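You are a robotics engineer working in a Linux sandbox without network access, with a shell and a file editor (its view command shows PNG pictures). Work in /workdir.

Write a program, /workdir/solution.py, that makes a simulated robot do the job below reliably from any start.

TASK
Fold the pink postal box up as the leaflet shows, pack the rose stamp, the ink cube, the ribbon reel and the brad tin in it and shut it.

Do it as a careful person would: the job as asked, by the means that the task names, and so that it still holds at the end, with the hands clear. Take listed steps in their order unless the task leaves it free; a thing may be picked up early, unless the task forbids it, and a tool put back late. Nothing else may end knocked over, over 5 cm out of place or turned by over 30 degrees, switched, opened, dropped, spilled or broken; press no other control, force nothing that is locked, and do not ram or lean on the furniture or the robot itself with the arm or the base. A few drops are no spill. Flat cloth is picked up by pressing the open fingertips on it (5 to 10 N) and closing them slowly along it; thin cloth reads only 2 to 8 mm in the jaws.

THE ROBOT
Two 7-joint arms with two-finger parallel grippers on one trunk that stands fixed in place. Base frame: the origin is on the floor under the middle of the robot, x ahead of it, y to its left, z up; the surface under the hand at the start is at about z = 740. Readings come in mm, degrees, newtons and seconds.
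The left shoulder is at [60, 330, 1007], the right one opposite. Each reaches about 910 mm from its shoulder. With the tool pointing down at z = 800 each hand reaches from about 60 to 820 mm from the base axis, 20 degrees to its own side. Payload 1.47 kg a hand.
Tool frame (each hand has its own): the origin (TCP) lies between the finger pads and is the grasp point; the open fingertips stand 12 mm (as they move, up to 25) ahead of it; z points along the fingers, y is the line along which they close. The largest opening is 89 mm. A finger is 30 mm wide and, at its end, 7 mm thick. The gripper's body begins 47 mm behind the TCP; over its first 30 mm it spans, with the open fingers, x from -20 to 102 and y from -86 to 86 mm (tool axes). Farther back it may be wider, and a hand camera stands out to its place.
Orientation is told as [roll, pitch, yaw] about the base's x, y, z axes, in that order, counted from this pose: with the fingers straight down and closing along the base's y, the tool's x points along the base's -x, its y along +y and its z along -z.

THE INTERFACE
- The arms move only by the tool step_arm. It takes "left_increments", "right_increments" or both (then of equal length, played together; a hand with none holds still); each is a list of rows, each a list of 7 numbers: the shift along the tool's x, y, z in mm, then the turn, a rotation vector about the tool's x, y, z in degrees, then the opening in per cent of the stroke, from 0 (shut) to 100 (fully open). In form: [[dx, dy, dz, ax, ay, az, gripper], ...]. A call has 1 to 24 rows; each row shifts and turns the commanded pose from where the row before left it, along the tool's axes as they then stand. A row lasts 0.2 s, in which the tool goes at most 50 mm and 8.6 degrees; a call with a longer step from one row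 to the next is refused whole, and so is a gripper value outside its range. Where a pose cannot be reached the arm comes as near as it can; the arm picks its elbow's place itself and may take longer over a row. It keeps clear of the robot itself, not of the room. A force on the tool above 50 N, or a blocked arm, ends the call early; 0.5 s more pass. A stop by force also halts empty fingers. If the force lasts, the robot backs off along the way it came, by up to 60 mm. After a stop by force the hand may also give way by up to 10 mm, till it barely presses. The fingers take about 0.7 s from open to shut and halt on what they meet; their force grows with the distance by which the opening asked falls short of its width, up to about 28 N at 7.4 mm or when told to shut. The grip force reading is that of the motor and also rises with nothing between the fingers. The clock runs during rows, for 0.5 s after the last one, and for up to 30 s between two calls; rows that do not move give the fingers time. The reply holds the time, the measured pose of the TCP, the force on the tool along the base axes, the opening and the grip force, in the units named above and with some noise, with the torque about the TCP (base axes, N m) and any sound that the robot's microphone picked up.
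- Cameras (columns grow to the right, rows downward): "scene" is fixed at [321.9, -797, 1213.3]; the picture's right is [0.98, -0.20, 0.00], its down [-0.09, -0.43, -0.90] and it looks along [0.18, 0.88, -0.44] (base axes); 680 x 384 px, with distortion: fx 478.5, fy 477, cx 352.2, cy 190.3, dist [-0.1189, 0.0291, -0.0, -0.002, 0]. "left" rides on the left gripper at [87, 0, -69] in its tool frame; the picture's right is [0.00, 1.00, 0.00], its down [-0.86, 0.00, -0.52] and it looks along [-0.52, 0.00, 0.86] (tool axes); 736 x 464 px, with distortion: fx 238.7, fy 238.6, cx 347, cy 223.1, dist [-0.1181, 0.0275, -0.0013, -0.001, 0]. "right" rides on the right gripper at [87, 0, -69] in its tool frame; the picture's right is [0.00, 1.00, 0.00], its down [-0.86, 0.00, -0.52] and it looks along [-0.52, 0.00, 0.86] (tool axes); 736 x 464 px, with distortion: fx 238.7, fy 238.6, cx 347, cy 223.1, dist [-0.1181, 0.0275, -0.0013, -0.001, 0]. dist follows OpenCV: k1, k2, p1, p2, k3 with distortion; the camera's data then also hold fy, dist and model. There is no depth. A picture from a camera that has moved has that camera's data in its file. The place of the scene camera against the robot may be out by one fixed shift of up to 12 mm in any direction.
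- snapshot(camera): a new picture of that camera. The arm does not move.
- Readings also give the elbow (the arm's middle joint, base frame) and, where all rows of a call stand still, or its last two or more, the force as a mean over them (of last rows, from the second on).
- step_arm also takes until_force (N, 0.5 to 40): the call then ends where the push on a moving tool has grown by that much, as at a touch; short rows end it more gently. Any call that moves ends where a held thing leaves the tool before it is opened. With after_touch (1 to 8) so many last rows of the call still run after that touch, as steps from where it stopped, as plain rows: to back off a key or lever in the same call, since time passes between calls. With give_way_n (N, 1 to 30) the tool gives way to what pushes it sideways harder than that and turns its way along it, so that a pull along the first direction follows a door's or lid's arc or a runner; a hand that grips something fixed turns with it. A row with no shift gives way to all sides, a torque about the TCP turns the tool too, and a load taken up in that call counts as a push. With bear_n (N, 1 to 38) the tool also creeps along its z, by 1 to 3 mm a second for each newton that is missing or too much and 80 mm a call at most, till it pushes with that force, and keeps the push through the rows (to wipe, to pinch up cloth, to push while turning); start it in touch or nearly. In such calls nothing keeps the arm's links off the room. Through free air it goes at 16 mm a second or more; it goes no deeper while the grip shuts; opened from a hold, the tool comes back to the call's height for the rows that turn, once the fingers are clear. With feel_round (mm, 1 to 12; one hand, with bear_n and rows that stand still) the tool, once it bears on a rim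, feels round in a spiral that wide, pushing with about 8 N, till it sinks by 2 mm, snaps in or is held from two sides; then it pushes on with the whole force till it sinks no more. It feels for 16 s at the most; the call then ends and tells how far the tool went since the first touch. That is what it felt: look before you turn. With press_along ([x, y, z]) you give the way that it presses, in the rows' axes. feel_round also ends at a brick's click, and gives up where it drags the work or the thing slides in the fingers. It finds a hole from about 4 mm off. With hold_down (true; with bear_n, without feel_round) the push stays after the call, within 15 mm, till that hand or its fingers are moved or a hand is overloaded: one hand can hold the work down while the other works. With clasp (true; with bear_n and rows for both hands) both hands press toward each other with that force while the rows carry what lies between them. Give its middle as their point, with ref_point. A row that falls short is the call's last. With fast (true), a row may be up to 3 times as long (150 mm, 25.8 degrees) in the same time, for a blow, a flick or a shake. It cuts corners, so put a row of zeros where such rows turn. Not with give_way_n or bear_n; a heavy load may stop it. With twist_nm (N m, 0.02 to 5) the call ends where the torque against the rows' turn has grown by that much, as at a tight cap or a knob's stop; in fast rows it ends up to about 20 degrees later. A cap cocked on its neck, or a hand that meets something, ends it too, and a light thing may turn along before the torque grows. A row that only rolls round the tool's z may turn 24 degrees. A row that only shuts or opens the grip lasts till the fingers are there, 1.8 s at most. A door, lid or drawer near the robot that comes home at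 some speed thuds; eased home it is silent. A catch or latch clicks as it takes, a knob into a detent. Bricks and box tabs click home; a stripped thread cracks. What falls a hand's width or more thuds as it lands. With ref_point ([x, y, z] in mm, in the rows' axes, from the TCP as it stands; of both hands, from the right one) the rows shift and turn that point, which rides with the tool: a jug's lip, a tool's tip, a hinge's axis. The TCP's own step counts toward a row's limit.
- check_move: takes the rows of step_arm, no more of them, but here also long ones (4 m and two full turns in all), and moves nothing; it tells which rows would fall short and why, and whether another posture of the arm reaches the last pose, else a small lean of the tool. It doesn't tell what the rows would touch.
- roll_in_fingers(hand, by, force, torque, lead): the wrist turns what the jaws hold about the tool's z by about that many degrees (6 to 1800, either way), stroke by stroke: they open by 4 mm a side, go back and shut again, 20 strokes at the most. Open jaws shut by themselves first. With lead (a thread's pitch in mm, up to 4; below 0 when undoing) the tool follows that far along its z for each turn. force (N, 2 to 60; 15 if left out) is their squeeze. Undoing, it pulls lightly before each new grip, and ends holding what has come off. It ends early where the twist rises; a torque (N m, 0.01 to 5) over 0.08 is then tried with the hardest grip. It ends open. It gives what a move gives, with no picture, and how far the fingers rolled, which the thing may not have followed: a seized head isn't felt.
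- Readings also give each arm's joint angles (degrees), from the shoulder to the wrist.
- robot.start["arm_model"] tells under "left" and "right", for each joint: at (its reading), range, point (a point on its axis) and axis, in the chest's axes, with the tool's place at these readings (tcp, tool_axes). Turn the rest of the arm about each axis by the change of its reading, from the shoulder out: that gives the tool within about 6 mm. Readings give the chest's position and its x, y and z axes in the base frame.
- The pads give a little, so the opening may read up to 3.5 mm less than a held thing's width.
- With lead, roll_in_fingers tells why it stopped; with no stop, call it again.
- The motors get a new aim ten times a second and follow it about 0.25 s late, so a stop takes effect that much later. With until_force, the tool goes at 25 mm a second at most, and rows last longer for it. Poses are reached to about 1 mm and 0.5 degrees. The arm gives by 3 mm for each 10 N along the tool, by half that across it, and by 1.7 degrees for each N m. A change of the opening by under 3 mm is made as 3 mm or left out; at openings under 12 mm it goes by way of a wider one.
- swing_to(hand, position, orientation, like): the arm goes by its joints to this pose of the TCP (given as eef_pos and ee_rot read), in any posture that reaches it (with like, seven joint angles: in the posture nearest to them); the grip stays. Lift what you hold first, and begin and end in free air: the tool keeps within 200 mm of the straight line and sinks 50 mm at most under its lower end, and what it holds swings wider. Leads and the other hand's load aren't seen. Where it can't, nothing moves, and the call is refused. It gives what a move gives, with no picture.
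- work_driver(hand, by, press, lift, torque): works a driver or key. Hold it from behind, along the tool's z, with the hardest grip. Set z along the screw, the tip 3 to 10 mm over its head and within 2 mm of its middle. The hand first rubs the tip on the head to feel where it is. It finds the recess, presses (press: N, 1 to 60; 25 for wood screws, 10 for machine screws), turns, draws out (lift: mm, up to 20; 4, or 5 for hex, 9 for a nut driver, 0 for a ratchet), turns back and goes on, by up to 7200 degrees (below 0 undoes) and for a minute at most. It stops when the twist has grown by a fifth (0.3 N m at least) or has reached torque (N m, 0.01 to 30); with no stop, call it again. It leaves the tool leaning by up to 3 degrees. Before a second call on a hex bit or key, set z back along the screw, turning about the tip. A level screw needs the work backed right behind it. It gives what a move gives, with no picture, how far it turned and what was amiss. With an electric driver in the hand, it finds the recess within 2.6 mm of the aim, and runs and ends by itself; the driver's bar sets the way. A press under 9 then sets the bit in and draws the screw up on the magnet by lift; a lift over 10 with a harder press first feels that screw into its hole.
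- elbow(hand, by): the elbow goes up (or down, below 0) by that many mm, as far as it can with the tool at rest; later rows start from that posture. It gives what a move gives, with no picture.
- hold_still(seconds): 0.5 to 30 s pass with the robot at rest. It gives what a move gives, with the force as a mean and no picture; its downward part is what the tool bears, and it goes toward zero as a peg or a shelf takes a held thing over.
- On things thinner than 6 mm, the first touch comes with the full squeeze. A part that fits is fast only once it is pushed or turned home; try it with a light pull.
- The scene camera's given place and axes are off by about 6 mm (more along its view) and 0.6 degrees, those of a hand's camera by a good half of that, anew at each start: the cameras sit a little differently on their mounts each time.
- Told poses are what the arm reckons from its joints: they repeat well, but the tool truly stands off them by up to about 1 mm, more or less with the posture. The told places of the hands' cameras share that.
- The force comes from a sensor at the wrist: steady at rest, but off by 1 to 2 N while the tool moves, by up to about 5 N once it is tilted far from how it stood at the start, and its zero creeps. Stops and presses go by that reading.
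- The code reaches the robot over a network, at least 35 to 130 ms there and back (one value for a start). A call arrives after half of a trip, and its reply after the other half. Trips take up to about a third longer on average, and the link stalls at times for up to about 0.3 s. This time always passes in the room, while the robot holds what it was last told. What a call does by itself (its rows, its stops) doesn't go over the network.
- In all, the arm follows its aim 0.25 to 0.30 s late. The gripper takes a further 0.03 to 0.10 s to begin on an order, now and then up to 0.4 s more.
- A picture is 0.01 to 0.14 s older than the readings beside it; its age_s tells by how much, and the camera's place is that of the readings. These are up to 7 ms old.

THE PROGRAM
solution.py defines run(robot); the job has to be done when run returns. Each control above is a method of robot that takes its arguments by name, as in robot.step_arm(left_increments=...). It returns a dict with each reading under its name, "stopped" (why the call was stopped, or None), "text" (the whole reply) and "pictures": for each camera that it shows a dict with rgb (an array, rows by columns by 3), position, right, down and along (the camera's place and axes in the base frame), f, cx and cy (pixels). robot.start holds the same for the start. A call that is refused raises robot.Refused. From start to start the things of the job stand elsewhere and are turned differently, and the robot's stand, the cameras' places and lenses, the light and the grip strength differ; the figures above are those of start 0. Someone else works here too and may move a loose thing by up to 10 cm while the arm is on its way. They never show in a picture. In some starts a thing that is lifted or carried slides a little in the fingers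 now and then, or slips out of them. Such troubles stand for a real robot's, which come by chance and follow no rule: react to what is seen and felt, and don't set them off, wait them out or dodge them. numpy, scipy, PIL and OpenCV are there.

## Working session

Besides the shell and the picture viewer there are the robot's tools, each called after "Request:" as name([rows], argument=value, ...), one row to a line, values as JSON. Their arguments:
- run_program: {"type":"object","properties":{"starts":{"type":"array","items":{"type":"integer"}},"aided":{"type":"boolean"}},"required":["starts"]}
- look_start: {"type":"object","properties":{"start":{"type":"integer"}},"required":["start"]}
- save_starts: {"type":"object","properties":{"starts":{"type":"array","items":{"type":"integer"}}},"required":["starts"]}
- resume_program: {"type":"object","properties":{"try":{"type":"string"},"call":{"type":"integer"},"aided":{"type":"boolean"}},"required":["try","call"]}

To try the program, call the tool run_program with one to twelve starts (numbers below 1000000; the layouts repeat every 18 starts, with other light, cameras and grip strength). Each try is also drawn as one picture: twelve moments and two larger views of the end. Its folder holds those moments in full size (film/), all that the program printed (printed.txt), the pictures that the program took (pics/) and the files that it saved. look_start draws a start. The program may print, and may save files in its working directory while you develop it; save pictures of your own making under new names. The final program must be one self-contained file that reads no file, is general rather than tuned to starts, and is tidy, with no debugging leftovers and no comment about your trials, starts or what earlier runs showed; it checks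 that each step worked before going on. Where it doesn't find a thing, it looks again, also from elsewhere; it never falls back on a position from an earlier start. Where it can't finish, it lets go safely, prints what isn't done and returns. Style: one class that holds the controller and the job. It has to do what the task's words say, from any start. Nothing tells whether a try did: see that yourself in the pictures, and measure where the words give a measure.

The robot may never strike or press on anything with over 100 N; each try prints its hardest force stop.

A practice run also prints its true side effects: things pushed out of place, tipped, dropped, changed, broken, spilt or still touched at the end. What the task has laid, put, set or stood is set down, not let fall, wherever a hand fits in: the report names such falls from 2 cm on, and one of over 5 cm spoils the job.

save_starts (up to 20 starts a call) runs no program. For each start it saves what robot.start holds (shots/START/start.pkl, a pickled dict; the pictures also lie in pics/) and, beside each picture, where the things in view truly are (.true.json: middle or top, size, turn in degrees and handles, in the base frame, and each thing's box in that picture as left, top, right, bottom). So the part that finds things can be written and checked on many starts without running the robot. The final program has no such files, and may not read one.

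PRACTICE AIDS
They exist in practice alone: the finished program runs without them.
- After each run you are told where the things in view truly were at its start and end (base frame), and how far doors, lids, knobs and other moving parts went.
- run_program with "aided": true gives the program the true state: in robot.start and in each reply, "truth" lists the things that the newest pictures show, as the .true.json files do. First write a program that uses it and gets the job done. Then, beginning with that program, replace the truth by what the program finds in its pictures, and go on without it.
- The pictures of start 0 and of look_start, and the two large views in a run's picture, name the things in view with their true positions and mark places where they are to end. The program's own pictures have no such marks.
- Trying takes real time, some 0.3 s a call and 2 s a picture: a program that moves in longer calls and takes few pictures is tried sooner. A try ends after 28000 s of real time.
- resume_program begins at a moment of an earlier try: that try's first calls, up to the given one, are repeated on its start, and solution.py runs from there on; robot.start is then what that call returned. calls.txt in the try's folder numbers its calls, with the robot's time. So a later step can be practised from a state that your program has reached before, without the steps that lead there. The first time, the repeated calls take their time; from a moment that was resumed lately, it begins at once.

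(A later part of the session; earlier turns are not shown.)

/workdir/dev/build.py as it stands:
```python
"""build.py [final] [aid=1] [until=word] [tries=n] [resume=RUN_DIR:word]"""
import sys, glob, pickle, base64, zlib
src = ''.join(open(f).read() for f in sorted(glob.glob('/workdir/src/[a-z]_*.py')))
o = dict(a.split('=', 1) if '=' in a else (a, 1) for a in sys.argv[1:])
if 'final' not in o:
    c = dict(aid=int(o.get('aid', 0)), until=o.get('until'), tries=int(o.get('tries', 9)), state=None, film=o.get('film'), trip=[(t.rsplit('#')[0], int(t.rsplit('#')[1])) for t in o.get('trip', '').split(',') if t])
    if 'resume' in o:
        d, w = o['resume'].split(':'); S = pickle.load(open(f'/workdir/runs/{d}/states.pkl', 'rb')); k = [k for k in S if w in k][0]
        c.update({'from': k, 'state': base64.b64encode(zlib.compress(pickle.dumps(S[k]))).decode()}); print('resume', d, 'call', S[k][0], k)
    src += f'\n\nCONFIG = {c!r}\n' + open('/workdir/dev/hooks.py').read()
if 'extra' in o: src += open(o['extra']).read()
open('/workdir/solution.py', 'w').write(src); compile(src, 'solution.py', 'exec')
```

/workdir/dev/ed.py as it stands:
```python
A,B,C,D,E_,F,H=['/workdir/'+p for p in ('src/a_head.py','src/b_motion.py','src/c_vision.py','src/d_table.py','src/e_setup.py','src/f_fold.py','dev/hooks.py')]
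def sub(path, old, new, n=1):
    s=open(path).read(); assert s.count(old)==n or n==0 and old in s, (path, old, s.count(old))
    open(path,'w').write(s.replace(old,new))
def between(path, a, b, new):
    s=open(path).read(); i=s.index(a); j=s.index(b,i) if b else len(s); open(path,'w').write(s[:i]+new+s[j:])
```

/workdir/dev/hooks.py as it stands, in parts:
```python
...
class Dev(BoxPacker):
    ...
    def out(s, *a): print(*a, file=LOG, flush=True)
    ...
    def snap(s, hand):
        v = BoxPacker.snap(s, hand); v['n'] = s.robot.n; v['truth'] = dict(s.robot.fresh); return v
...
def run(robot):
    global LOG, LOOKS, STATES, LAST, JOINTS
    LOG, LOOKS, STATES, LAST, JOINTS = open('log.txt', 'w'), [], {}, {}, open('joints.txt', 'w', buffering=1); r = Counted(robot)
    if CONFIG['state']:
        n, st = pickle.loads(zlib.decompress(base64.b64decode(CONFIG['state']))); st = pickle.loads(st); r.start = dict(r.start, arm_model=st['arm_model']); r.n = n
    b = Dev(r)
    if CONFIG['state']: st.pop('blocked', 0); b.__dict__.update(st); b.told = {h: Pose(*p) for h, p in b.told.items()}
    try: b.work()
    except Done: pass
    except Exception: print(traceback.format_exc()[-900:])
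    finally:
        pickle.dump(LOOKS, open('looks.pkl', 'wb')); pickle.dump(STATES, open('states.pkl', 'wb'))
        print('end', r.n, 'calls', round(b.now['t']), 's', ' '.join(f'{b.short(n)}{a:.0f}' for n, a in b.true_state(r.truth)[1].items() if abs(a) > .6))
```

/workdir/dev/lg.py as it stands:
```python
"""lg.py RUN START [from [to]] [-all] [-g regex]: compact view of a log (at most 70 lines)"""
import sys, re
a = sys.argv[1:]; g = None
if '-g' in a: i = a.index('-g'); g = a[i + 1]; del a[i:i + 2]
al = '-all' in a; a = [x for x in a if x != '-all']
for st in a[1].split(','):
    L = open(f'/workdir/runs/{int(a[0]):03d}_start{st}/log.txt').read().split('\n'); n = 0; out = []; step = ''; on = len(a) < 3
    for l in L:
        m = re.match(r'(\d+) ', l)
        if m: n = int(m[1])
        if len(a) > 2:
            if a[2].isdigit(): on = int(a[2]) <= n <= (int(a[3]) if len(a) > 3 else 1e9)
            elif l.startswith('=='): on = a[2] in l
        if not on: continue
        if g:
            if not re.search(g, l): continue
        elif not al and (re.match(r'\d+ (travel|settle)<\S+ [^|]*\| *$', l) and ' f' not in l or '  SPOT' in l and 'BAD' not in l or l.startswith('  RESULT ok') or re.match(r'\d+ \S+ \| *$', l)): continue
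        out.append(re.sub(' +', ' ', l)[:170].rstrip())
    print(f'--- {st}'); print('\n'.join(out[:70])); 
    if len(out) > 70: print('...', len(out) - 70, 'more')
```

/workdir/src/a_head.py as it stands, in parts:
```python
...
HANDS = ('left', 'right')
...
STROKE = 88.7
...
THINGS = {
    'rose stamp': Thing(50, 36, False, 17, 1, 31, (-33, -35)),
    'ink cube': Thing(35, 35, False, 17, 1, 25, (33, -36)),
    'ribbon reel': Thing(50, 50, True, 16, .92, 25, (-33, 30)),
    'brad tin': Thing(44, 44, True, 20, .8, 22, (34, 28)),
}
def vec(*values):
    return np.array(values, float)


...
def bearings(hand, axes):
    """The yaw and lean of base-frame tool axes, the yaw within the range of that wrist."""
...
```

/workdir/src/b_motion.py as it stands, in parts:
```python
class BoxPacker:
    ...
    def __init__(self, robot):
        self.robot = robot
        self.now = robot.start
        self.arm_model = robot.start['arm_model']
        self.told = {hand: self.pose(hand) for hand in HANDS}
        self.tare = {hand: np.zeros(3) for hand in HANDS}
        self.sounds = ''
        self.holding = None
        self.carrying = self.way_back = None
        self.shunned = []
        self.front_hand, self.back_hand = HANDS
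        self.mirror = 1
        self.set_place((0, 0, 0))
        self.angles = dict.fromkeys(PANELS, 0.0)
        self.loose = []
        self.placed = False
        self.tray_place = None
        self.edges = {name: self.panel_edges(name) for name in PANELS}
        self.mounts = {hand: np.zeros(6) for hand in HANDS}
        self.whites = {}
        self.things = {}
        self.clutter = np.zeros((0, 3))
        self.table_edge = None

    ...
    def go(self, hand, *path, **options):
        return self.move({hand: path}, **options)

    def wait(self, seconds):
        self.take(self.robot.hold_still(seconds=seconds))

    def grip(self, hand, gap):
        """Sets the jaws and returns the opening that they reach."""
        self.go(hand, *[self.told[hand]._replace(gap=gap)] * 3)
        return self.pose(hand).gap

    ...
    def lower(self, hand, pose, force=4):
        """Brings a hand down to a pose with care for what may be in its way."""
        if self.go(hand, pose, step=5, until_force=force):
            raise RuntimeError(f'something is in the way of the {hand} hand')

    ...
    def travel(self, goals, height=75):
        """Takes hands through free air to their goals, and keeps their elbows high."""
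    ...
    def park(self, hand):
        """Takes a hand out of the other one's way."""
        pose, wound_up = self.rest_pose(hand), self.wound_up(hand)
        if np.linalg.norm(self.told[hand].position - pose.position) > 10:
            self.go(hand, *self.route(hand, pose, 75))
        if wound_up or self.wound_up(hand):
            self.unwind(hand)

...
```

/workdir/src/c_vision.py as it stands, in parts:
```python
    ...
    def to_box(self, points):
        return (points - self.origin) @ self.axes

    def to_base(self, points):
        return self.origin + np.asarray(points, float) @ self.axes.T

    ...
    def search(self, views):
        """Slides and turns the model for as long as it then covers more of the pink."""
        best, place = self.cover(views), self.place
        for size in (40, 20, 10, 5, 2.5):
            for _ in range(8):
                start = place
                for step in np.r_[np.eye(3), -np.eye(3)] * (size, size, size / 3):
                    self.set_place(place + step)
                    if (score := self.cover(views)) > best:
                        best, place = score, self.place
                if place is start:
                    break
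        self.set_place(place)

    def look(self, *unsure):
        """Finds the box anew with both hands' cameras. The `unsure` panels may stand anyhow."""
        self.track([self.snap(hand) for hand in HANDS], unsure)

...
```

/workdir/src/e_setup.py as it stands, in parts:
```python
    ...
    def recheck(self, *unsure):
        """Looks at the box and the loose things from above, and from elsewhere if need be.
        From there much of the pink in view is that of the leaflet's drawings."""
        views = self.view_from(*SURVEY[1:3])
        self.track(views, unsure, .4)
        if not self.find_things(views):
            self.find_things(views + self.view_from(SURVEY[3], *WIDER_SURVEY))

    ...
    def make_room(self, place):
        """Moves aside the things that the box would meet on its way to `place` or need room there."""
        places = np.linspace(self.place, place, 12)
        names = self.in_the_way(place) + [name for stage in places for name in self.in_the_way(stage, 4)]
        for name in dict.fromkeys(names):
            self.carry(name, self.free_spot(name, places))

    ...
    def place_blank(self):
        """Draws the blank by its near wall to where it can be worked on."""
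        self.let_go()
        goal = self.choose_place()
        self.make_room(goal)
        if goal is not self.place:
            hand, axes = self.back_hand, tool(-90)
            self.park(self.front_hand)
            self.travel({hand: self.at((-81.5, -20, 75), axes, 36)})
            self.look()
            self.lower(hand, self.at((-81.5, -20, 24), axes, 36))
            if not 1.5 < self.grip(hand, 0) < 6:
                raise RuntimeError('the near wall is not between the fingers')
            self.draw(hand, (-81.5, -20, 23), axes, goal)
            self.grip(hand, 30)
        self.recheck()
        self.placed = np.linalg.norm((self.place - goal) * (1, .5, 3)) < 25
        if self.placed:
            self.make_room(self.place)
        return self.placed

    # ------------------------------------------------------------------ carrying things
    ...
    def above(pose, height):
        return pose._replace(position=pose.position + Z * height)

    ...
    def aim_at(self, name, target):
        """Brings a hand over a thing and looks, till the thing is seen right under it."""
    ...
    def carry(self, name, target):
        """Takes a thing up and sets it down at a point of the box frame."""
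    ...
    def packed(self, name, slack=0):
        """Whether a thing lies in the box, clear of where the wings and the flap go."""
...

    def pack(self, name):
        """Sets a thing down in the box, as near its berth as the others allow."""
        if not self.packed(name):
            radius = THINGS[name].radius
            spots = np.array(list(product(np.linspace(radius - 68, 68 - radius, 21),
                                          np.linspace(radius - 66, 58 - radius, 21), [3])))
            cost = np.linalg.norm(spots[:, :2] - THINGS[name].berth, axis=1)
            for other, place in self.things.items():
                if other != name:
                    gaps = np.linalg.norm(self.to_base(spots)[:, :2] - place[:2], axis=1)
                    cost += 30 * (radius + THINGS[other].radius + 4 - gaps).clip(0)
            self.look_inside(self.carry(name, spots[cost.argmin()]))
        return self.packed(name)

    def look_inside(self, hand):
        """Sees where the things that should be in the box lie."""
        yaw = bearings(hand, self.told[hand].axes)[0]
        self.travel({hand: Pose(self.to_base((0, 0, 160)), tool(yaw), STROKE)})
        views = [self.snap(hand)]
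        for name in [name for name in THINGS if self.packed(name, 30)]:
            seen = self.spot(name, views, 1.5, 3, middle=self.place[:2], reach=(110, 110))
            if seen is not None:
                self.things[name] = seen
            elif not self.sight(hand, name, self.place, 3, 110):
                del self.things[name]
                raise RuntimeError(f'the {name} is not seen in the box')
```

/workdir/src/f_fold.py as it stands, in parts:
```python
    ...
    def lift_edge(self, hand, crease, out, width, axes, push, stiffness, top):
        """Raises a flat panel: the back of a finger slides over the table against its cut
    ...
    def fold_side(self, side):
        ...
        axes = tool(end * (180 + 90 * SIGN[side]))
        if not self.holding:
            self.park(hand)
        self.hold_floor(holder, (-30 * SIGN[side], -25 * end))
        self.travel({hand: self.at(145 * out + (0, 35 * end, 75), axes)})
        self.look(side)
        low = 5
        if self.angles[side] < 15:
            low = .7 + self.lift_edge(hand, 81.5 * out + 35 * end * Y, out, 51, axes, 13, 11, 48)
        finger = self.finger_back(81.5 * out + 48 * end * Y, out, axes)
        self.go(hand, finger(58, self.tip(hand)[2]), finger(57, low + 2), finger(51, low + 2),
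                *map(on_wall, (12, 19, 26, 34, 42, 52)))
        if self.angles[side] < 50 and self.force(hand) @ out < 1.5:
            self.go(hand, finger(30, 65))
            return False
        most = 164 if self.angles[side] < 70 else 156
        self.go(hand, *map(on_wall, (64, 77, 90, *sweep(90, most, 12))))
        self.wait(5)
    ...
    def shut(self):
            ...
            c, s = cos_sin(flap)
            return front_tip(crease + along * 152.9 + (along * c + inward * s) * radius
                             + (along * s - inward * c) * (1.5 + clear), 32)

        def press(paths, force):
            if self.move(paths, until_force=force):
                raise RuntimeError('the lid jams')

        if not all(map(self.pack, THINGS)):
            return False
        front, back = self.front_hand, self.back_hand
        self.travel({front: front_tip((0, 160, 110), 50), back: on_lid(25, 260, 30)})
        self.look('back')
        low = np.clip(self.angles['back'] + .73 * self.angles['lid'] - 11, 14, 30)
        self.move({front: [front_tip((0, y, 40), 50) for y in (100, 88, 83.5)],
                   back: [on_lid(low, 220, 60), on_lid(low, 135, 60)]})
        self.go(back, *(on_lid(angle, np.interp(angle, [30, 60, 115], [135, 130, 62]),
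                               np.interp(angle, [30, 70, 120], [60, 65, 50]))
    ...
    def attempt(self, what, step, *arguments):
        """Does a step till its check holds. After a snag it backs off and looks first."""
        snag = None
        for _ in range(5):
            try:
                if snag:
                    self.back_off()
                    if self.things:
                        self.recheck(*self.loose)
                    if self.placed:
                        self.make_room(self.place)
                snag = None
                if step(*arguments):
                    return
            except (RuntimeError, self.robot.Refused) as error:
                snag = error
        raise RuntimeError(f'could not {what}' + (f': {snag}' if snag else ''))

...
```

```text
truly, at the start (base frame, mm): pink postal box middle [470.0, -68.0, 741.0], turned 4.0 degrees; rose stamp middle [642.0, 53.0, 750.0], turned -157.0 degrees; pink postal box inside top [470.0, -66.0, 743.0], turned 4.0 degrees; ink cube middle [654.0, -149.0, 750.0], turned 173.0 degrees; ribbon reel middle [643.0, -89.0, 750.0], turned 174.0 degrees; brad tin middle [644.0, -270.0, 750.0], turned -132.0 degrees; pink postal box left lid wing middle [358.0, 137.0, 741.0], turned to 0.0 degrees (shut 90.0, open 0.0); pink postal box lid middle [455.0, 141.0, 741.0], turned to 0.0 degrees (shut 90.0, open 0.0); pink postal box left back ear middle [356.0, 30.0, 741.0], turned to 0.0 degrees (shut 90.0, open 0.0); pink postal box back wall middle [462.0, 39.0, 741.0], turned to -0.0 degrees (shut 90.0, open 0.0); pink postal box inner wall middle [483.0, -232.0, 741.0], turned to 0.0 degrees (shut 90.0, open 0.0); pink postal box lid flap middle [447.0, 238.0, 741.0], turned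 to 0.0 degrees (shut 90.0, open 0.0); pink postal box wall top middle [481.0, -204.0, 741.0], turned to -0.0 degrees (shut 90.0, open 0.0); pink postal box right lid wing middle [551.0, 151.0, 741.0], turned to 0.0 degrees (shut 90.0, open 0.0); pink postal box front wall middle [479.0, -175.0, 741.0], turned to -0.0 degrees (shut 90.0, open 0.0); pink postal box left side middle [364.0, -76.0, 741.0], turned to -0.0 degrees (shut 90.0, open 0.0)
truly, at the end (base frame, mm): pink postal box wall top middle [408.0, -134.0, 793.0], turned to 89.1 degrees (shut 90.0, open 0.0); pink postal box front wall middle [408.0, -137.0, 767.0], turned to 89.4 degrees (shut 90.0, open 0.0); pink postal box back wall middle [391.0, 27.0, 767.0], turned to 87.6 degrees (shut 90.0, open 0.0); pink postal box inner wall middle [407.0, -130.0, 767.0], turned to 90.1 degrees (shut 90.0, open 0.0); pink postal box lid flap middle [407.0, -125.0, 768.0], turned to 86.1 degrees (shut 90.0, open 0.0); pink postal box lid middle [399.0, -48.0, 791.0], turned to 93.6 degrees (shut 90.0, open 0.0); pink postal box right lid wing middle [475.0, -43.0, 771.0], turned to 92.3 degrees (shut 90.0, open 0.0); pink postal box right side middle [480.0, -47.0, 767.0], turned to 91.3 degrees (shut 90.0, open 0.0); pink postal box left side middle [319.0, -64.0, 767.0], turned to 91.3 degrees (shut 90.0, open 0.0); feed table middle [454.0, 430.0, 765.0], turned -90.0 degrees; postal box leaflet middle [796.0, -23.0, 873.0], turned -92.0 degrees; crank middle [349.0, 465.0, 750.0], turned 0.0 degrees; bridge plate middle [554.0, 460.0, 755.0], turned -90.0 degrees
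truly, parts that move: pink postal box left lid wing turns from 90 (shut) to 0 (open) degrees: 0 at the start, -0.4 to 155.7 on the way, 92.1 at the end; pink postal box lid turns from 90 (shut) to 0 (open) degrees: 0 at the start, -2.8 to 93.6 on the way, 93.6 at the end; pink postal box left back ear turns from 90 (shut) to 0 (open) degrees: 0 at the start, -72.8 to 157.9 on the way, 89.5 at the end; pink postal box back wall turns from 90 (shut) to 0 (open) degrees: -0 at the start, -1.6 to 90.5 on the way, 87.6 at the end; pink postal box inner wall turns from 90 (shut) to 0 (open) degrees: 0 at the start, 0 to 139.1 on the way, 90.1 at the end; pink postal box lid flap turns from 90 (shut) to 0 (open) degrees: 0 at the start, -48.4 to 114 on the way, 86.1 at the end; pink postal box wall top turns from 90 (shut) to 0 (open) degrees: -0 at the start, -0 to 94.2 on the way, 89.1 at the end; pink postal box right lid wing turns from 90 (shut) to 0 (open) degrees: 0 at the start, -0.2 to 156 on the way, 92.3 at the end
fold the far wing [259-289] ['no', 'ok']
fold the near wing [289-322] ['no', 'ok']
The box is folded, packed and shut.
end 437 calls 711 s fw89 wt89 iw90 bw88 lid94 fl86 N91 Nw92 Nbe90 Nfe90 F91 Fw92 Fbe90 Ffe90

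start 130: the program ran to its end; ended at 720 s after 428 calls; force stops 0; side effects: none; picture: runs/094_start130/film.png
truly, at the start (base frame, mm): pink postal box middle [445.0, 161.0, 741.0], turned 151.0 degrees; rose stamp middle [710.0, 222.0, 750.0], turned 168.0 degrees; pink postal box inside top [444.0, 159.0, 743.0], turned 151.0 degrees; ink cube middle [644.0, 19.0, 750.0], turned 100.0 degrees; ribbon reel middle [652.0, -92.0, 750.0], turned 57.0 degrees; brad tin middle [558.0, -233.0, 750.0], turned 47.0 degrees; pink postal box right side middle [351.0, 212.0, 741.0], turned to -0.0 degrees (shut 90.0, open 0.0); pink postal box front wall middle [496.0, 255.0, 741.0], turned to -0.0 degrees (shut 90.0, open 0.0); pink postal box right front ear middle [402.0, 306.0, 741.0], turned to -0.0 degrees (shut 90.0, open 0.0); pink postal box wall top middle [510.0, 280.0, 741.0], turned to -0.0 degrees (shut 90.0, open 0.0); pink postal box lid flap middle [298.0, -109.0, 741.0], turned to 0.0 degrees (shut 90.0, open 0.0); pink postal box back wall middle [393.0, 66.0, 741.0], turned to -0.0 degrees (shut 90.0, open 0.0); pink postal box left lid wing middle [428.0, -72.0, 741.0], turned to 0.0 degrees (shut 90.0, open 0.0); pink postal box right back ear middle [300.0, 118.0, 741.0], turned to 0.0 degrees (shut 90.0, open 0.0); pink postal box left side middle [539.0, 109.0, 741.0], turned to -0.0 degrees (shut 90.0, open 0.0); pink postal box lid middle [344.0, -23.0, 741.0], turned to 0.0 degrees (shut 90.0, open 0.0)
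truly, at the end (base frame, mm): pink postal box middle [400.0, 21.0, 741.0], turned 178.0 degrees; pink postal box wall top middle [403.0, 99.0, 793.0], turned to 89.8 degrees (shut 90.0, open 0.0); pink postal box front wall middle [403.0, 102.0, 767.0], turned to 89.4 degrees (shut 90.0, open 0.0); pink postal box lid flap middle [403.0, 91.0, 770.0], turned to 86.7 degrees (shut 90.0, open 0.0); pink postal box inner wall middle [403.0, 95.0, 767.0], turned to 89.4 degrees (shut 90.0, open 0.0); pink postal box back wall middle [397.0, -62.0, 767.0], turned to 87.6 degrees (shut 90.0, open 0.0); pink postal box lid middle [400.0, 14.0, 792.0], turned to 93.0 degrees (shut 90.0, open 0.0); pink postal box left lid wing middle [476.0, 14.0, 772.0], turned to 92.1 degrees (shut 90.0, open 0.0); pink postal box left side middle [481.0, 17.0, 767.0], turned to 91.3 degrees (shut 90.0, open 0.0); pink postal box right side middle [319.0, 24.0, 767.0], turned to 91.3 degrees (shut 90.0, open 0.0); feed table middle [454.0, 430.0, 765.0], turned -90.0 degrees; crank middle [349.0, 465.0, 750.0], turned 0.0 degrees; bridge plate middle [554.0, 460.0, 755.0], turned -90.0 degrees; postal box leaflet middle [817.0, -61.0, 873.0], turned -89.0 degrees; feed table middle [454.0, 560.0, 765.0], turned -90.0 degrees
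truly, parts that move: pink postal box right side turns from 90 (shut) to 0 (open) degrees: -0 at the start, -0 to 159.5 on the way, 91.3 at the end; pink postal box front wall turns from 90 (shut) to 0 (open) degrees: -0 at the start, -0.1 to 90.6 on the way, 89.4 at the end; pink postal box right front ear turns from 90 (shut) to 0 (open) degrees: -0 at the start, -73.8 to 158.2 on the way, 89.6 at the end; pink postal box wall top turns from 90 (shut) to 0 (open) degrees: -0 at the start, -0 to 94.5 on the way, 89.8 at the end; pink postal box lid flap turns from 90 (shut) to 0 (open) degrees: 0 at the start, -49 to 113.2 on the way, 86.7 at the end; pink postal box back wall turns from 90 (shut) to 0 (open) degrees: -0 at the start, -1.7 to 90.5 on the way, 87.6 at the end; pink postal box left lid wing turns from 90 (shut) to 0 (open) degrees: 0 at the start, -0.2 to 155.8 on the way, 92.1 at the end; pink postal box right back ear turns from 90 (shut) to 0 (open) degrees: 0 at the start, -73.7 to 158.8 on the way, 89.5 at the end
fold the far wing [245-275] ['no', 'ok']
fold the near wing [275-308] ['no', 'ok']
The box is folded, packed and shut.
end 428 calls 720 s fw89 wt90 iw89 bw88 lid93 fl87 N91 Nw91 Nbe90 Nfe90 F91 Fw92 Fbe90 Ffe90

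start 132: the program ran to its end; ended at 723 s after 416 calls; force stops 0; side effects: none; picture: runs/094_start132/film.png
truly, at the start (base frame, mm): pink postal box middle [559.0, 60.0, 741.0], turned 167.0 degrees; rose stamp middle [716.0, 297.0, 750.0], turned 18.0 degrees; pink postal box inside top [558.0, 59.0, 743.0], turned 167.0 degrees; ink cube middle [723.0, -28.0, 750.0], turned 26.0 degrees; ribbon reel middle [717.0, -172.0, 750.0], turned 57.0 degrees; brad tin middle [700.0, -253.0, 750.0], turned 4.0 degrees; pink postal box inner wall middle [597.0, 221.0, 741.0], turned to -0.0 degrees (shut 90.0, open 0.0); pink postal box wall top middle [590.0, 193.0, 741.0], turned to -0.0 degrees (shut 90.0, open 0.0); pink postal box front wall middle [583.0, 165.0, 741.0], turned to -0.0 degrees (shut 90.0, open 0.0); pink postal box left front ear middle [687.0, 140.0, 741.0], turned to -0.0 degrees (shut 90.0, open 0.0); pink postal box right front ear middle [479.0, 190.0, 741.0], turned to -0.0 degrees (shut 90.0, open 0.0); feed table middle [554.0, 430.0, 765.0], turned -90.0 degrees; pink postal box right lid wing middle [415.0, -124.0, 741.0], turned to 0.0 degrees (shut 90.0, open 0.0); pink postal box lid middle [510.0, -143.0, 741.0], turned to 0.0 degrees (shut 90.0, open 0.0); pink postal box lid flap middle [488.0, -238.0, 741.0], turned to 0.0 degrees (shut 90.0, open 0.0); pink postal box left side middle [663.0, 36.0, 741.0], turned to -0.0 degrees (shut 90.0, open 0.0)
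truly, at the end (base frame, mm): pink postal box middle [439.0, 14.0, 741.0], turned 180.0 degrees; pink postal box wall top middle [439.0, 92.0, 793.0], turned to 89.5 degrees (shut 90.0, open 0.0); pink postal box front wall middle [439.0, 96.0, 767.0], turned to 89.4 degrees (shut 90.0, open 0.0); pink postal box lid flap middle [439.0, 84.0, 771.0], turned to 86.9 degrees (shut 90.0, open 0.0); pink postal box back wall middle [439.0, -69.0, 767.0], turned to 87.5 degrees (shut 90.0, open 0.0); pink postal box inner wall middle [439.0, 89.0, 767.0], turned to 89.7 degrees (shut 90.0, open 0.0); pink postal box lid middle [439.0, 7.0, 792.0], turned to 92.8 degrees (shut 90.0, open 0.0); pink postal box left lid wing middle [516.0, 10.0, 772.0], turned to 92.0 degrees (shut 90.0, open 0.0); pink postal box left side middle [520.0, 14.0, 767.0], turned to 91.2 degrees (shut 90.0, open 0.0); pink postal box right lid wing middle [363.0, 10.0, 772.0], turned to 92.2 degrees (shut 90.0, open 0.0); pink postal box right side middle [358.0, 14.0, 767.0], turned to 91.2 degrees (shut 90.0, open 0.0); feed table middle [554.0, 430.0, 765.0], turned -90.0 degrees; crank middle [449.0, 465.0, 750.0], turned 0.0 degrees; bridge plate middle [654.0, 460.0, 755.0], turned -90.0 degrees; feed table middle [554.0, 560.0, 765.0], turned -90.0 degrees
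truly, parts that move: pink postal box inner wall turns from 90 (shut) to 0 (open) degrees: -0 at the start, -0 to 138 on the way, 89.7 at the end; pink postal box wall top turns from 90 (shut) to 0 (open) degrees: -0 at the start, -0 to 94.9 on the way, 89.5 at the end; pink postal box front wall turns from 90 (shut) to 0 (open) degrees: -0 at the start, -0.2 to 90.6 on the way, 89.4 at the end; pink postal box left front ear turns from 90 (shut) to 0 (open) degrees: -0 at the start, -74.5 to 157.4 on the way, 89.6 at the end; pink postal box right front ear turns from 90 (shut) to 0 (open) degrees: -0 at the start, -71.3 to 156.4 on the way, 89.6 at the end; pink postal box right lid wing turns from 90 (shut) to 0 (open) degrees: 0 at the start, 0 to 155.7 on the way, 92.2 at the end; pink postal box lid turns from 90 (shut) to 0 (open) degrees: 0 at the start, -4.1 to 92.8 on the way, 92.8 at the end; pink postal box lid flap turns from 90 (shut) to 0 (open) degrees: 0 at the start, -48.3 to 113 on the way, 86.9 at the end
fold the far wing [229-259] ['no', 'ok']
fold the near wing [259-292] ['no', 'ok']
pack the rose stamp [307-335] ['!stopped in row 13 (left hand): the held thing left the tool; the comma', 'ok']
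The box is folded, packed and shut.
end 416 calls 722 s fw89 wt90 iw90 bw88 lid93 fl87 N91 Nw92 Nbe90 Nfe90 F91 Fw92 Fbe90 Ffe90

start 135: the program ran to its end; ended at 744 s after 432 calls; force stops 0; side effects: none; picture: runs/094_start135/film.png
truly, at the start (base frame, mm): pink postal box middle [535.0, -226.0, 741.0], turned 162.0 degrees; rose stamp middle [497.0, 16.0, 750.0], turned -9.0 degrees; pink postal box inside top [535.0, -227.0, 743.0], turned 162.0 degrees; ink cube middle [700.0, 32.0, 750.0], turned 23.0 degrees; ribbon reel middle [712.0, -56.0, 750.0], turned 144.0 degrees; brad tin middle [767.0, -320.0, 750.0], turned 82.0 degrees; pink postal box back wall middle [503.0, -328.0, 741.0], turned to -0.0 degrees (shut 90.0, open 0.0); pink postal box left back ear middle [605.0, -360.0, 741.0], turned to 0.0 degrees (shut 90.0, open 0.0); pink postal box lid middle [472.0, -425.0, 741.0], turned to -0.0 degrees (shut 90.0, open 0.0); pink postal box left lid wing middle [563.0, -457.0, 741.0], turned to 0.0 degrees (shut 90.0, open 0.0); pink postal box right front ear middle [466.0, -91.0, 741.0], turned to -0.0 degrees (shut 90.0, open 0.0); pink postal box left side middle [638.0, -258.0, 741.0], turned to -0.0 degrees (shut 90.0, open 0.0); pink postal box right back ear middle [401.0, -295.0, 741.0], turned to 0.0 degrees (shut 90.0, open 0.0); pink postal box inner wall middle [586.0, -69.0, 741.0], turned to -0.0 degrees (shut 90.0, open 0.0); pink postal box right lid wing middle [379.0, -399.0, 741.0], turned to 0.0 degrees (shut 90.0, open 0.0); pink postal box wall top middle [577.0, -96.0, 741.0], turned to -0.0 degrees (shut 90.0, open 0.0)
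truly, at the end (base frame, mm): pink postal box middle [434.0, 10.0, 741.0], turned 177.0 degrees; pink postal box wall top middle [438.0, 88.0, 793.0], turned to 89.2 degrees (shut 90.0, open 0.0); pink postal box front wall middle [439.0, 92.0, 767.0], turned to 89.4 degrees (shut 90.0, open 0.0); pink postal box lid flap middle [438.0, 80.0, 770.0], turned to 86.7 degrees (shut 90.0, open 0.0); pink postal box inner wall middle [438.0, 85.0, 767.0], turned to 90.1 degrees (shut 90.0, open 0.0); pink postal box back wall middle [429.0, -73.0, 767.0], turned to 87.6 degrees (shut 90.0, open 0.0); pink postal box lid middle [433.0, 3.0, 792.0], turned to 93.0 degrees (shut 90.0, open 0.0); pink postal box left lid wing middle [510.0, 1.0, 772.0], turned to 92.2 degrees (shut 90.0, open 0.0); pink postal box left side middle [514.0, 5.0, 767.0], turned to 91.3 degrees (shut 90.0, open 0.0); pink postal box right lid wing middle [357.0, 10.0, 772.0], turned to 91.4 degrees (shut 90.0, open 0.0); pink postal box right side middle [353.0, 15.0, 767.0], turned to 91.3 degrees (shut 90.0, open 0.0); feed table middle [554.0, 380.0, 765.0], turned -90.0 degrees; crank middle [449.0, 415.0, 750.0], turned 0.0 degrees; bridge plate middle [654.0, 410.0, 755.0], turned -90.0 degrees; feed table middle [554.0, 510.0, 765.0], turned -90.0 degrees; thumb nut middle [439.0, 550.0, 747.0], turned -90.0 degrees
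truly, parts that move: pink postal box back wall turns from 90 (shut) to 0 (open) degrees: -0 at the start, -1.7 to 90.5 on the way, 87.6 at the end; pink postal box left back ear turns from 90 (shut) to 0 (open) degrees: 0 at the start, -75.7 to 155.4 on the way, 89.5 at the end; pink postal box lid turns from 90 (shut) to 0 (open) degrees: -0 at the start, -2.7 to 93 on the way, 93 at the end; pink postal box left lid wing turns from 90 (shut) to 0 (open) degrees: 0 at the start, -0.1 to 156 on the way, 92.2 at the end; pink postal box right front ear turns from 90 (shut) to 0 (open) degrees: -0 at the start, -71.1 to 157.5 on the way, 89.6 at the end; pink postal box left side turns from 90 (shut) to 0 (open) degrees: -0 at the start, -0 to 160.1 on the way, 91.3 at the end; pink postal box right back ear turns from 90 (shut) to 0 (open) degrees: 0 at the start, -71 to 157.3 on the way, 89.5 at the end; pink postal box inner wall turns from 90 (shut) to 0 (open) degrees: -0 at the start, -0 to 139.4 on the way, 90.1 at the end
fold the far wing [252-282] ['no', 'ok']
fold the near wing [282-315] ['no', 'ok']
The box is folded, packed and shut.
end 432 calls 744 s fw89 wt89 iw90 bw88 lid93 fl87 N91 Nw91 Nbe90 Nfe90 F91 Fw92 Fbe90 Ffe90
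```

```bash
cd /workdir; python3 dev/lg.py 94 122 101 160 | cut -c1-130 | grep -v "^[0-9]* travel" | awk 'NR<=60'; for a in "123 341 405" "125 388 450" "132 307 335" "126 337 381"; do python3 dev/lg.py 94 $a -all | grep -E "^---|SPOT|SNAG|STOP|BACKOFF|thud" | cut -c1-170; done
```

```text
--- 122
102 park:409 K-44.0,-399.6,264.9 |
 LOOK 106 cover 0.99 cpu 0.1 err [-2. -1.1 -0.1]
107 hold_floor:1040 F-29.8,24.6,14.7 K-42.7,-398.8,264.9 |
108 hold_floor:1042 F-29.5,24.8,5.5 f0,0,2 | STOP touch
109 hold_floor:1044 F-30.0,25.4,4.2 f3,-3,17 |
110 hold_floor:1044 F-30.0,25.4,4.2 f3,-3,26 |
 LOOK 114 cover 0.92 cpu 0.5 err [-1. -2.4 -0.4] Nbe-43(-4) F1(+0)
115 lift_edge:1093 F-31.3,26.7,4.2 f2,-3,27 K144.0,-34.1,27.4 |
116 lower<lift_edge:1094 K143.9,-34.3,3.7 |
118 lift_edge:1097 K143.2,-35.2,0.0 |
120 lift_edge:1097 K143.3,-35.2,-0.3 f-1,-0,3 |
121 lift_edge:1111 F-31.4,26.7,4.1 f1,-3,27 K143.3,-35.1,-0.3 f3,0,5 |
122 lift_edge:1111 F-31.4,26.7,4.1 f-1,0,31 K141.7,-35.1,-0.4 f3,-1,5 |
123 lift_edge:1111 K140.0,-34.9,-0.4 f4,-1,6 |
125 lift_edge:1111 F-31.4,26.7,4.1 f-3,-1,30 K139.2,-34.8,-0.1 f7,-0,4 |
126 lift_edge:1111 K138.5,-34.9,-0.4 f10,0,4 |
127 lift_edge:1111 K138.2,-35.0,-0.4 f12,-0,4 |
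128 lift_edge:1113 K110.5,-34.3,28.4 | @423,0,-1,0
129 lift_edge:1114 F-32.3,26.6,4.2 f-1,-0,32 K147.7,-35.6,6.9 |
130 fold_side:1146 K117.2,-47.8,29.9 |
131 fold_side:1149 K117.3,-48.4,64.8 |
 RESULT no
 LOOK 135 cover 0.92 cpu 0.5 err [-0.2 -1.5 0.1] Nbe-42(-4) F3(+3)
136 lift_edge:1093 F-31.3,25.4,4.2 f-1,-0,32 K143.8,-34.9,28.2 |
137 lower<lift_edge:1094 K143.1,-35.3,3.4 |
139 lift_edge:1097 K143.3,-35.0,-0.2 |
140 lift_edge:1097 K143.5,-34.9,-0.3 f1,0,2 |
141 lift_edge:1111 K142.0,-35.1,-0.4 f2,-0,5 |
142 lift_edge:1111 K140.4,-34.6,-0.5 f2,-1,6 |
144 lift_edge:1111 F-31.3,25.4,4.2 f-2,1,30 K138.9,-34.5,-0.3 f5,-1,4 |
145 lift_edge:1111 K138.4,-34.5,-0.3 f9,1,4 |
146 lift_edge:1111 F-31.3,25.4,4.2 f-3,-1,30 K138.2,-34.6,-0.3 f10,-1,5 |
147 lift_edge:1111 F-31.4,25.5,4.2 f-5,-1,32 K137.7,-34.8,-0.1 f13,-0,4 |
148 lift_edge:1113 K111.2,-33.3,29.8 |
149 lift_edge:1114 F-31.6,25.4,4.2 f-1,1,32 K147.8,-34.8,7.4 |
150 fold_side:1146 K117.7,-46.9,29.9 |
151 fold_side:1149 K117.9,-48.4,64.4 |
 RESULT no
 LOOK 155 cover 0.92 cpu 0.4 err [-0.5 -1.8 -0.2] Nbe-43(-4) F4(+4)
156 lift_edge:1093 K142.9,-35.3,27.5 |
157 lower<lift_edge:1094 K142.9,-35.6,3.8 |
159 lift_edge:1097 K142.9,-35.2,-0.4 |
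160 lift_edge:1097 K143.2,-34.9,-0.4 f-1,-1,4 |
--- 123
 SPOT 349 rose stamp [ 637. -147. 175.5] [636.0, -146.0, 750.0] -5.0 tilt 0
355 travel<carry:973 F200.1,-61.3,78.0 g26 | STOP in row 4 (left hand): the held thing left the tool; the commanded pose i
 SNAG stopped in row 4 (left hand): the held thing left the tool; the commanded pose is now the measured one
 BACKOFF
 SPOT 370 rose stamp [589. -63. 162.] [590.0, -64.0, 750.0] -17.0 tilt 0
 SPOT 370 ink cube [625. 30. 9.] [624.0, 29.0, 750.0] 93.0 tilt 0
 SPOT 370 ribbon reel [ 598. -264. 0.] [597.0, -264.0, 750.0] 55.0 tilt 0
 SPOT 370 brad tin [ 643. -399. 0.] [643.0, -401.0, 750.0] -150.0 tilt 0
 SPOT 375 rose stamp [590.5 -64.5 162. ] [590.0, -64.0, 750.0] -17.0 tilt 0
384 set_down:987 K225.3,-94.9,3.9 g36 | STOP touch
 SPOT 389 rose stamp [ 636. -104. 162.] [636.0, -104.0, 750.0] -18.0 tilt 0
400 set_down:987 K-32.6,-34.4,7.2 g36 | STOP touch
 SPOT 405 rose stamp [382.7 -30. 27. ] [381.0, -31.0, 753.0] 27.0 tilt 0
--- 125
 SPOT 392 ribbon reel [ 640. -159. 0.] [641.0, -158.0, 750.0] 55.0 tilt 0
400 travel<set_down:983 K113.2,-26.7,76.5 g40 | STOP in row 8 (right hand): the held thing left the tool; the commanded pose
 SNAG stopped in row 8 (right hand): the held thing left the tool; the commanded pose is now the measured one
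 BACKOFF
 SPOT 415 ribbon reel [550. -3. 0.] [550.0, -4.0, 750.0] 91.0 tilt 0
 SPOT 415 brad tin [ 613. -345. 0.] [613.0, -347.0, 750.0] 116.0 tilt 0
 SPOT 419 ribbon reel None [550.0, -4.0, 750.0] 91.0 tilt 0 BAD
 SPOT 422 ribbon reel [550. -4.5 0. ] [550.0, -4.0, 750.0] 91.0 tilt 0
431 set_down:987 K226.4,-44.8,4.5 g50 | STOP touch
 SPOT 436 ribbon reel [636. -8. 0.] [637.0, -7.0, 750.0] 104.0 tilt 0
445 set_down:987 K-35.9,31.6,12.9 g50 | STOP touch
 SPOT 450 rose stamp [375.8 4.8 27. ] [376.0, 5.0, 753.0] 29.0 tilt 0
 SPOT 450 ink cube [444.8 0.3 85.5] [444.0, 0.0, 753.0] -1.0 tilt 0
 SPOT 450 ribbon reel [375.8 72.3 0. ] [375.0, 73.0, 753.0] -167.0 tilt 0
--- 132
 SPOT 314 rose stamp [719.5 298.5 18. ] [716.0, 297.0, 750.0] 18.0 tilt 0
320 travel<set_down:983 F-33.8,-35.0,72.1 g26 | STOP in row 13 (left hand): the held thing left the tool; the commanded pose
 SNAG stopped in row 13 (left hand): the held thing left the tool; the commanded pose is now the measured one
 BACKOFF
 SPOT 335 rose stamp [421. -21. 90.] [409.0, -25.0, 753.0] 29.0 tilt 0 BAD
 SPOT 335 ink cube [721. -27. 27.] [723.0, -28.0, 750.0] 26.0 tilt 0
 SPOT 335 ribbon reel [ 718. -171. 0.] [717.0, -172.0, 750.0] 57.0 tilt 0
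 SPOT 335 brad tin [ 700. -252. 0.] [700.0, -253.0, 750.0] 4.0 tilt 0
--- 126
 SPOT 344 rose stamp [593.5 273. 112.5] [595.0, 272.0, 750.0] 115.0 tilt 0
347 lower<carry:965 F177.8,274.3,21.0 g57 | STOP touch
 SNAG something is in the way of the left hand
 BACKOFF
 SPOT 362 rose stamp [649. 264. 117.] [650.0, 262.0, 750.0] 113.0 tilt 0
 SPOT 362 ink cube [634. 69. 72.] [636.0, 68.0, 750.0] -111.0 tilt 0
 SPOT 362 ribbon reel [673. -30. 0.] [673.0, -29.0, 750.0] 141.0 tilt 0
 SPOT 362 brad tin [ 655. -294. 0.] [655.0, -295.0, 750.0] -135.0 tilt 0
 SPOT 366 rose stamp [652. 261. 112.5] [650.0, 262.0, 750.0] 113.0 tilt 0
375 set_down:987 F-33.3,-35.0,7.2 g36 | STOP touch
 SPOT 381 rose stamp [378.8 -33.2 85.5] [380.0, -32.0, 753.0] 89.0 tilt 0
```

```bash
cd /workdir; cat dev/lift.py | head -30; python3 dev/lift.py "far side" 94 | cut -c1-200; python3 dev/lg.py 94 122 161 172 | cut -c1-130;  python3 dev/lg.py 94 125 "far side" | grep -E "lift_edge:111[134]|LOOK|RESULT" | cut -c1-130 | head -24
```

```text
"""lift.py RUN...: traces of the edge lifts: x,z,fx,fz per call"""
import sys, glob, re
for run in sys.argv[2:]:
  for d in sorted(glob.glob(f'/workdir/runs/{int(run):03d}_start*')):
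    out = []; step = ''
    for l in open(d + '/log.txt'):
        if l.startswith('=='): step = l
        if sys.argv[1] in step and re.match(r'\d+ lift_edge', l):
            for m in re.finditer(r'[FK](-?[\d.]+),(-?[\d.]+),(-?[\d.]+)(?: f(-?\d+),(-?\d+),(-?\d+))?', l):
                x, y, z = map(float, m.groups()[:3]); fx, fy, fz = (int(v or 0) for v in m.groups()[3:])
                if 'wall' in sys.argv[1] and 'front' in sys.argv[1]: x, fx = y - 60, fy
                if abs(x) > 100 and (z < 5 or abs(x) < 135): out.append(f'{abs(x):.1f}/{z:.1f}({abs(fx)},{fz})' + (' |' if z > 20 else ''))
    print(d.split('/')[-1][1:].replace('start', ''), *out)
94_120 142.9/0.0(0,0) 142.8/0.0(2,4) 141.1/-0.1(3,5) 139.1/-0.1(3,7) 138.6/-0.1(5,4) 138.1/-0.2(9,4) 137.9/-0.2(10,5) 137.5/-0.1(12,4) 120.1/36.6(12,6) |
94_121 142.8/0.0(0,0) 143.1/-0.1(1,3) 142.1/0.1(2,3) 141.1/-0.1(3,5) 139.4/0.1(4,5) 139.2/0.1(5,6) 138.7/0.0(8,4) 138.5/0.0(11,5) 138.2/0.0(13,4) 120.3/35.9(12,6) |
94_122 143.2/0.0(0,0) 143.3/-0.3(1,3) 143.3/-0.3(3,5) 141.7/-0.4(3,5) 140.0/-0.4(4,6) 139.2/-0.1(7,4) 138.5/-0.4(10,4) 138.2/-0.4(12,4) 110.5/28.4(0,0) | 143.3/-0.2(0,0) 143.5/-0.3(1,2) 142.0/-0.4(2,5
94_123 142.7/0.1(0,0) 143.8/-0.3(1,2) 142.6/-0.2(2,4) 140.7/-0.2(3,5) 139.8/-0.3(4,6) 138.6/-0.4(5,5) 138.4/-0.3(7,5) 137.9/-0.3(8,5) 137.4/-0.3(12,4) 137.2/-0.1(13,4) 119.7/36.4(12,6) |
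94_124 143.2/-0.1(0,0) 143.3/-0.9(1,2) 143.0/-1.1(1,4) 141.6/-0.9(3,5) 139.5/-0.9(3,5) 139.2/-0.9(5,5) 139.3/-0.9(8,5) 138.9/-0.8(11,4) 138.2/-0.8(14,4) 121.0/35.2(11,6) |
94_125 143.6/0.5(0,0) 143.6/0.4(1,3) 143.3/0.4(2,4) 141.5/0.2(3,5) 139.7/0.2(3,6) 138.3/0.1(6,4) 138.0/0.1(9,5) 137.6/0.4(12,5) 110.2/29.7(0,0) | 142.6/0.4(0,0) 142.9/0.2(1,3) 141.9/0.2(2,3) 141.4/0.2
94_126 143.3/-0.2(0,2) 142.0/-0.1(2,4) 139.0/0.0(3,6) 138.7/0.1(5,5) 138.3/0.0(8,4) 137.9/0.0(11,4) 137.9/0.1(12,4) 110.4/29.6(0,0) | 143.3/0.0(0,2) 142.2/-0.1(2,4) 140.8/0.0(3,4) 139.5/0.1(4,5) 139.4
94_127 142.7/-0.1(0,0) 142.8/-0.1(2,5) 140.6/-0.1(3,5) 139.2/-0.1(5,5) 138.8/-0.1(7,4) 138.2/0.1(10,5) 137.8/0.1(13,4) 120.4/36.5(12,6) |
94_129 143.3/0.0(0,0) 143.2/-0.1(0,2) 142.7/0.0(3,4) 140.4/0.0(3,5) 139.0/0.2(4,6) 138.6/0.2(6,5) 138.3/0.0(8,4) 137.9/0.0(10,5) 137.4/0.2(13,4) 119.5/36.8(11,6) |
94_130 142.6/1.2(1,2) 142.4/1.2(2,4) 140.7/1.1(3,6) 138.9/1.2(4,5) 138.2/1.2(8,4) 138.1/1.2(10,6) 137.5/1.2(12,4) 119.8/37.5(11,6) |
94_132 143.5/0.0(0,0) 143.8/-0.4(0,0) 143.8/-0.4(0,3) 143.1/-0.4(2,5) 139.4/-0.2(2,5) 138.9/-0.3(6,5) 138.1/-0.4(10,3) 137.8/-0.4(12,5) 120.2/36.1(11,6) |
94_135 143.8/0.5(1,1) 143.7/0.4(0,4) 143.1/0.2(3,4) 141.5/0.3(3,5) 139.2/0.3(4,5) 138.9/0.3(7,5) 138.7/0.3(9,4) 138.4/0.3(12,5) 120.4/36.8(11,6) |
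--- 122
161 lift_edge:1111 F-31.3,25.4,4.2 f1,-1,31 K143.0,-35.0,-0.4 f2,0,4 |
162 lift_edge:1111 F-31.4,25.5,4.2 f-1,0,32 K141.4,-34.7,-0.3 f3,-1,5 |
163 lift_edge:1111 F-31.4,25.4,4.2 f-0,-2,29 K140.0,-34.4,-0.1 f3,-1,6 |
164 lift_edge:1111 F-31.3,25.5,4.2 f-3,1,33 K138.9,-34.0,-0.1 f5,-1,5 |
165 lift_edge:1111 K138.5,-34.1,-0.1 f8,0,4 |
166 lift_edge:1111 F-31.3,25.5,4.2 f-3,-0,31 K138.2,-34.2,-0.1 f11,-0,4 |
167 lift_edge:1111 F-31.4,25.5,4.2 f-5,-1,31 K138.0,-34.4,-0.4 f13,-1,5 |
168 lift_edge:1113 K120.4,-35.7,36.2 f12,-1,6 | F46
169 lift_edge:1114 F-32.0,25.5,4.2 f-0,-0,29 K148.2,-35.1,7.8 | F19
170 fold_side:1146 K119.9,-48.1,29.9 f5,-1,1 | F60
171 fold_side:1152 K55.0,-47.6,19.7 f4,-3,26 | F147 Fbe-27 Ffe-27
172 wait<fold_side:1153 K51.5,-47.3,13.5 f3,-0,16 | F160 Fbe-75 Ffe-75 @421,-1,-2,0
 LOOK 96 cover 0.98 cpu 0.1 err [-0.3 -0.4 0.3]
 LOOK 104 cover 0.92 cpu 0.5 err [ 0.9 -0. 0.1] F0(+0)
110 lift_edge:1111 F-31.5,24.6,4.0 f2,-2,30 K143.3,-35.3,0.4 f2,-0,4 |
111 lift_edge:1111 F-31.6,24.5,4.0 f-0,0,29 K141.5,-35.0,0.2 f3,-0,5 |
112 lift_edge:1111 F-31.5,24.6,4.0 f-2,-0,32 K139.7,-34.5,0.2 f3,-1,6 |
114 lift_edge:1111 F-31.5,24.6,4.0 f-1,-1,30 K138.3,-34.1,0.1 f6,0,4 |
115 lift_edge:1111 K138.0,-34.1,0.1 f9,-1,5 |
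116 lift_edge:1111 F-31.6,24.6,4.0 f-3,-0,30 K137.6,-34.1,0.4 f12,-1,5 |
117 lift_edge:1111 F-31.6,24.6,4.0 f-6,0,32 |
118 lift_edge:1113 K110.2,-33.7,29.7 |
119 lift_edge:1114 F-31.9,24.6,4.1 f0,-0,31 K148.3,-35.2,6.9 |
 RESULT no
 LOOK 125 cover 0.92 cpu 0.5 err [ 1. 0.5 -0.4] Nbe-41(-3) F-0(-0)
131 lift_edge:1111 K141.9,-34.9,0.2 f2,0,3 |
132 lift_edge:1111 F-31.2,24.8,4.1 f-1,1,32 K141.4,-34.6,0.2 f4,-1,6 |
133 lift_edge:1111 K139.3,-34.4,0.2 f4,-0,5 |
134 lift_edge:1111 F-31.2,24.8,4.1 f-1,-1,30 K138.6,-34.4,0.1 f5,-1,5 |
135 lift_edge:1111 F-31.2,24.9,4.1 f-3,2,33 K138.3,-34.4,0.1 f8,-1,5 |
136 lift_edge:1111 F-31.2,24.9,4.1 f-3,0,31 K138.1,-34.4,0.2 f9,-1,4 |
137 lift_edge:1111 K137.5,-34.5,0.2 f13,-1,4 |
138 lift_edge:1113 F-32.2,24.6,3.9 f-5,-1,32 K119.4,-36.0,37.0 f11,-1,6 | F47 @412,39,-1,0
139 lift_edge:1114 F-32.2,24.7,3.9 f-2,1,32 K147.2,-35.6,7.1 | F19
 LOOK 145 cover 0.93 cpu 1.0 err [ 0.2 -0.6 0.1] F92(-0) Fbe-31(+9) Ffe-36(+4)
```

```bash
cd /workdir/dev; python3 - <<'E'
from ed import *
sub(F, "            low = .7 + self.lift_edge(hand, 81.5 * out + 35 * end * Y, out, 51, axes, 13, 11, 48)\n",
 "            push = 14 if side == 'far' else 13\n            low = .7 + self.lift_edge(hand, 81.5 * out + 35 * end * Y, out, 51, axes, push, 11, 48)\n")
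sub(F, "        for _ in range(5):\n            try:", "        for _ in range(8):\n            try:")
sub(F, "                    if self.placed:\n", "                    if self.needs_room:\n")
sub(B, "self.placed = False", "self.needs_room = False")
sub(E_, '''        self.placed = np.linalg.norm((self.place - goal) * (1, .5, 3)) < 25
        if self.placed:
            self.make_room(self.place)
        return self.placed
''', '''        if np.linalg.norm((self.place - goal) * (1, .5, 3)) > 25:
            return False
        self.needs_room = True
        self.make_room(self.place)
        return True
''')
between(E_, "    def pack(self, name):", "        yaw = bearings(hand, self.told[hand].axes)[0]", '''    def free_berth(self, name):
        """The spot in the box that is as near a thing's berth as the others allow."""
        radius = THINGS[name].radius
        spots = np.array(list(product(np.linspace(radius - 68, 68 - radius, 21),
                                      np.linspace(radius - 66, 58 - radius, 21), [3])))
        cost = np.linalg.norm(spots[:, :2] - THINGS[name].berth, axis=1)
        for other, place in self.things.items():
            if other != name:
                gaps = np.linalg.norm(self.to_base(spots)[:, :2] - place[:2], axis=1)
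                cost += 30 * (radius + THINGS[other].radius + 4 - gaps).clip(0)
        return spots[cost.argmin()]

    def pack(self, name):
        """Sets a thing down in the box, unless it lies there, and sees that it does."""
        self.needs_room = False
        self.look_inside(self.back_hand if self.packed(name) else self.carry(name, self.free_berth(name)))
        return self.packed(name)

    def look_inside(self, hand):
        """Sees where the things that should be in the box lie."""
        self.park(HANDS[hand == 'left'])
''')
sub(F, "        if not all(map(self.pack, THINGS)):\n", "        if not all(self.packed(name) or self.pack(name) for name in THINGS):\n")
sub(H, "st.pop('blocked', 0);", "st.pop('blocked', 0); st['needs_room'] = st.pop('placed', st.get('needs_room'));")
E
cat > x_drop.py <<'E'

def shut1(s):
    s.look('back'); s.look_inside(s.back_hand)
    for i, (name, dx) in enumerate(DROPS):
        if not s.packed(name, 30): continue
        hand, take, put = s.aim_at(name, vec(0, 0, 3)); w = THINGS[name].width
        s.travel({hand: s.above(take, 55)}); s.lower(hand, take); s.grip(hand, w - 10); take = take._replace(gap=w - 10)
        s.go(hand, s.above(take, 65), step=20)
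        p = s.to_base((81.5 + dx, (-35, 30)[i % 2], 0)); over = take._replace(position=np.r_[p[:2], take.position[2] + 65])
        s.go(hand, over); s.grip(hand, STROKE); s.go(hand, s.above(over._replace(gap=STROKE), 70)); s.wait(1)
        v = s.snap(hand); t = v['truth'].get(name)
        s.out('  DROPPED', s.robot.n, name, dx, t and (s.to_box(vec(*t['centre'])), t['yaw'], t['tilt']))
        s.things[name] = vec(*(t['centre'][:2] if t else p[:2]), 0)
        s.park(hand)
    s.recheck(); return True
Dev.shut = shut1
E
cd ..; (cat dev/x_states.py; echo "DROPS=[('rose stamp',6),('ink cube',-5),('ribbon reel',-7),('brad tin',5)]"; cat dev/x_drop.py) > /tmp/x.py; python3 dev/build.py tries=1 extra=/tmp/x.py
```

```text
(no output)
```

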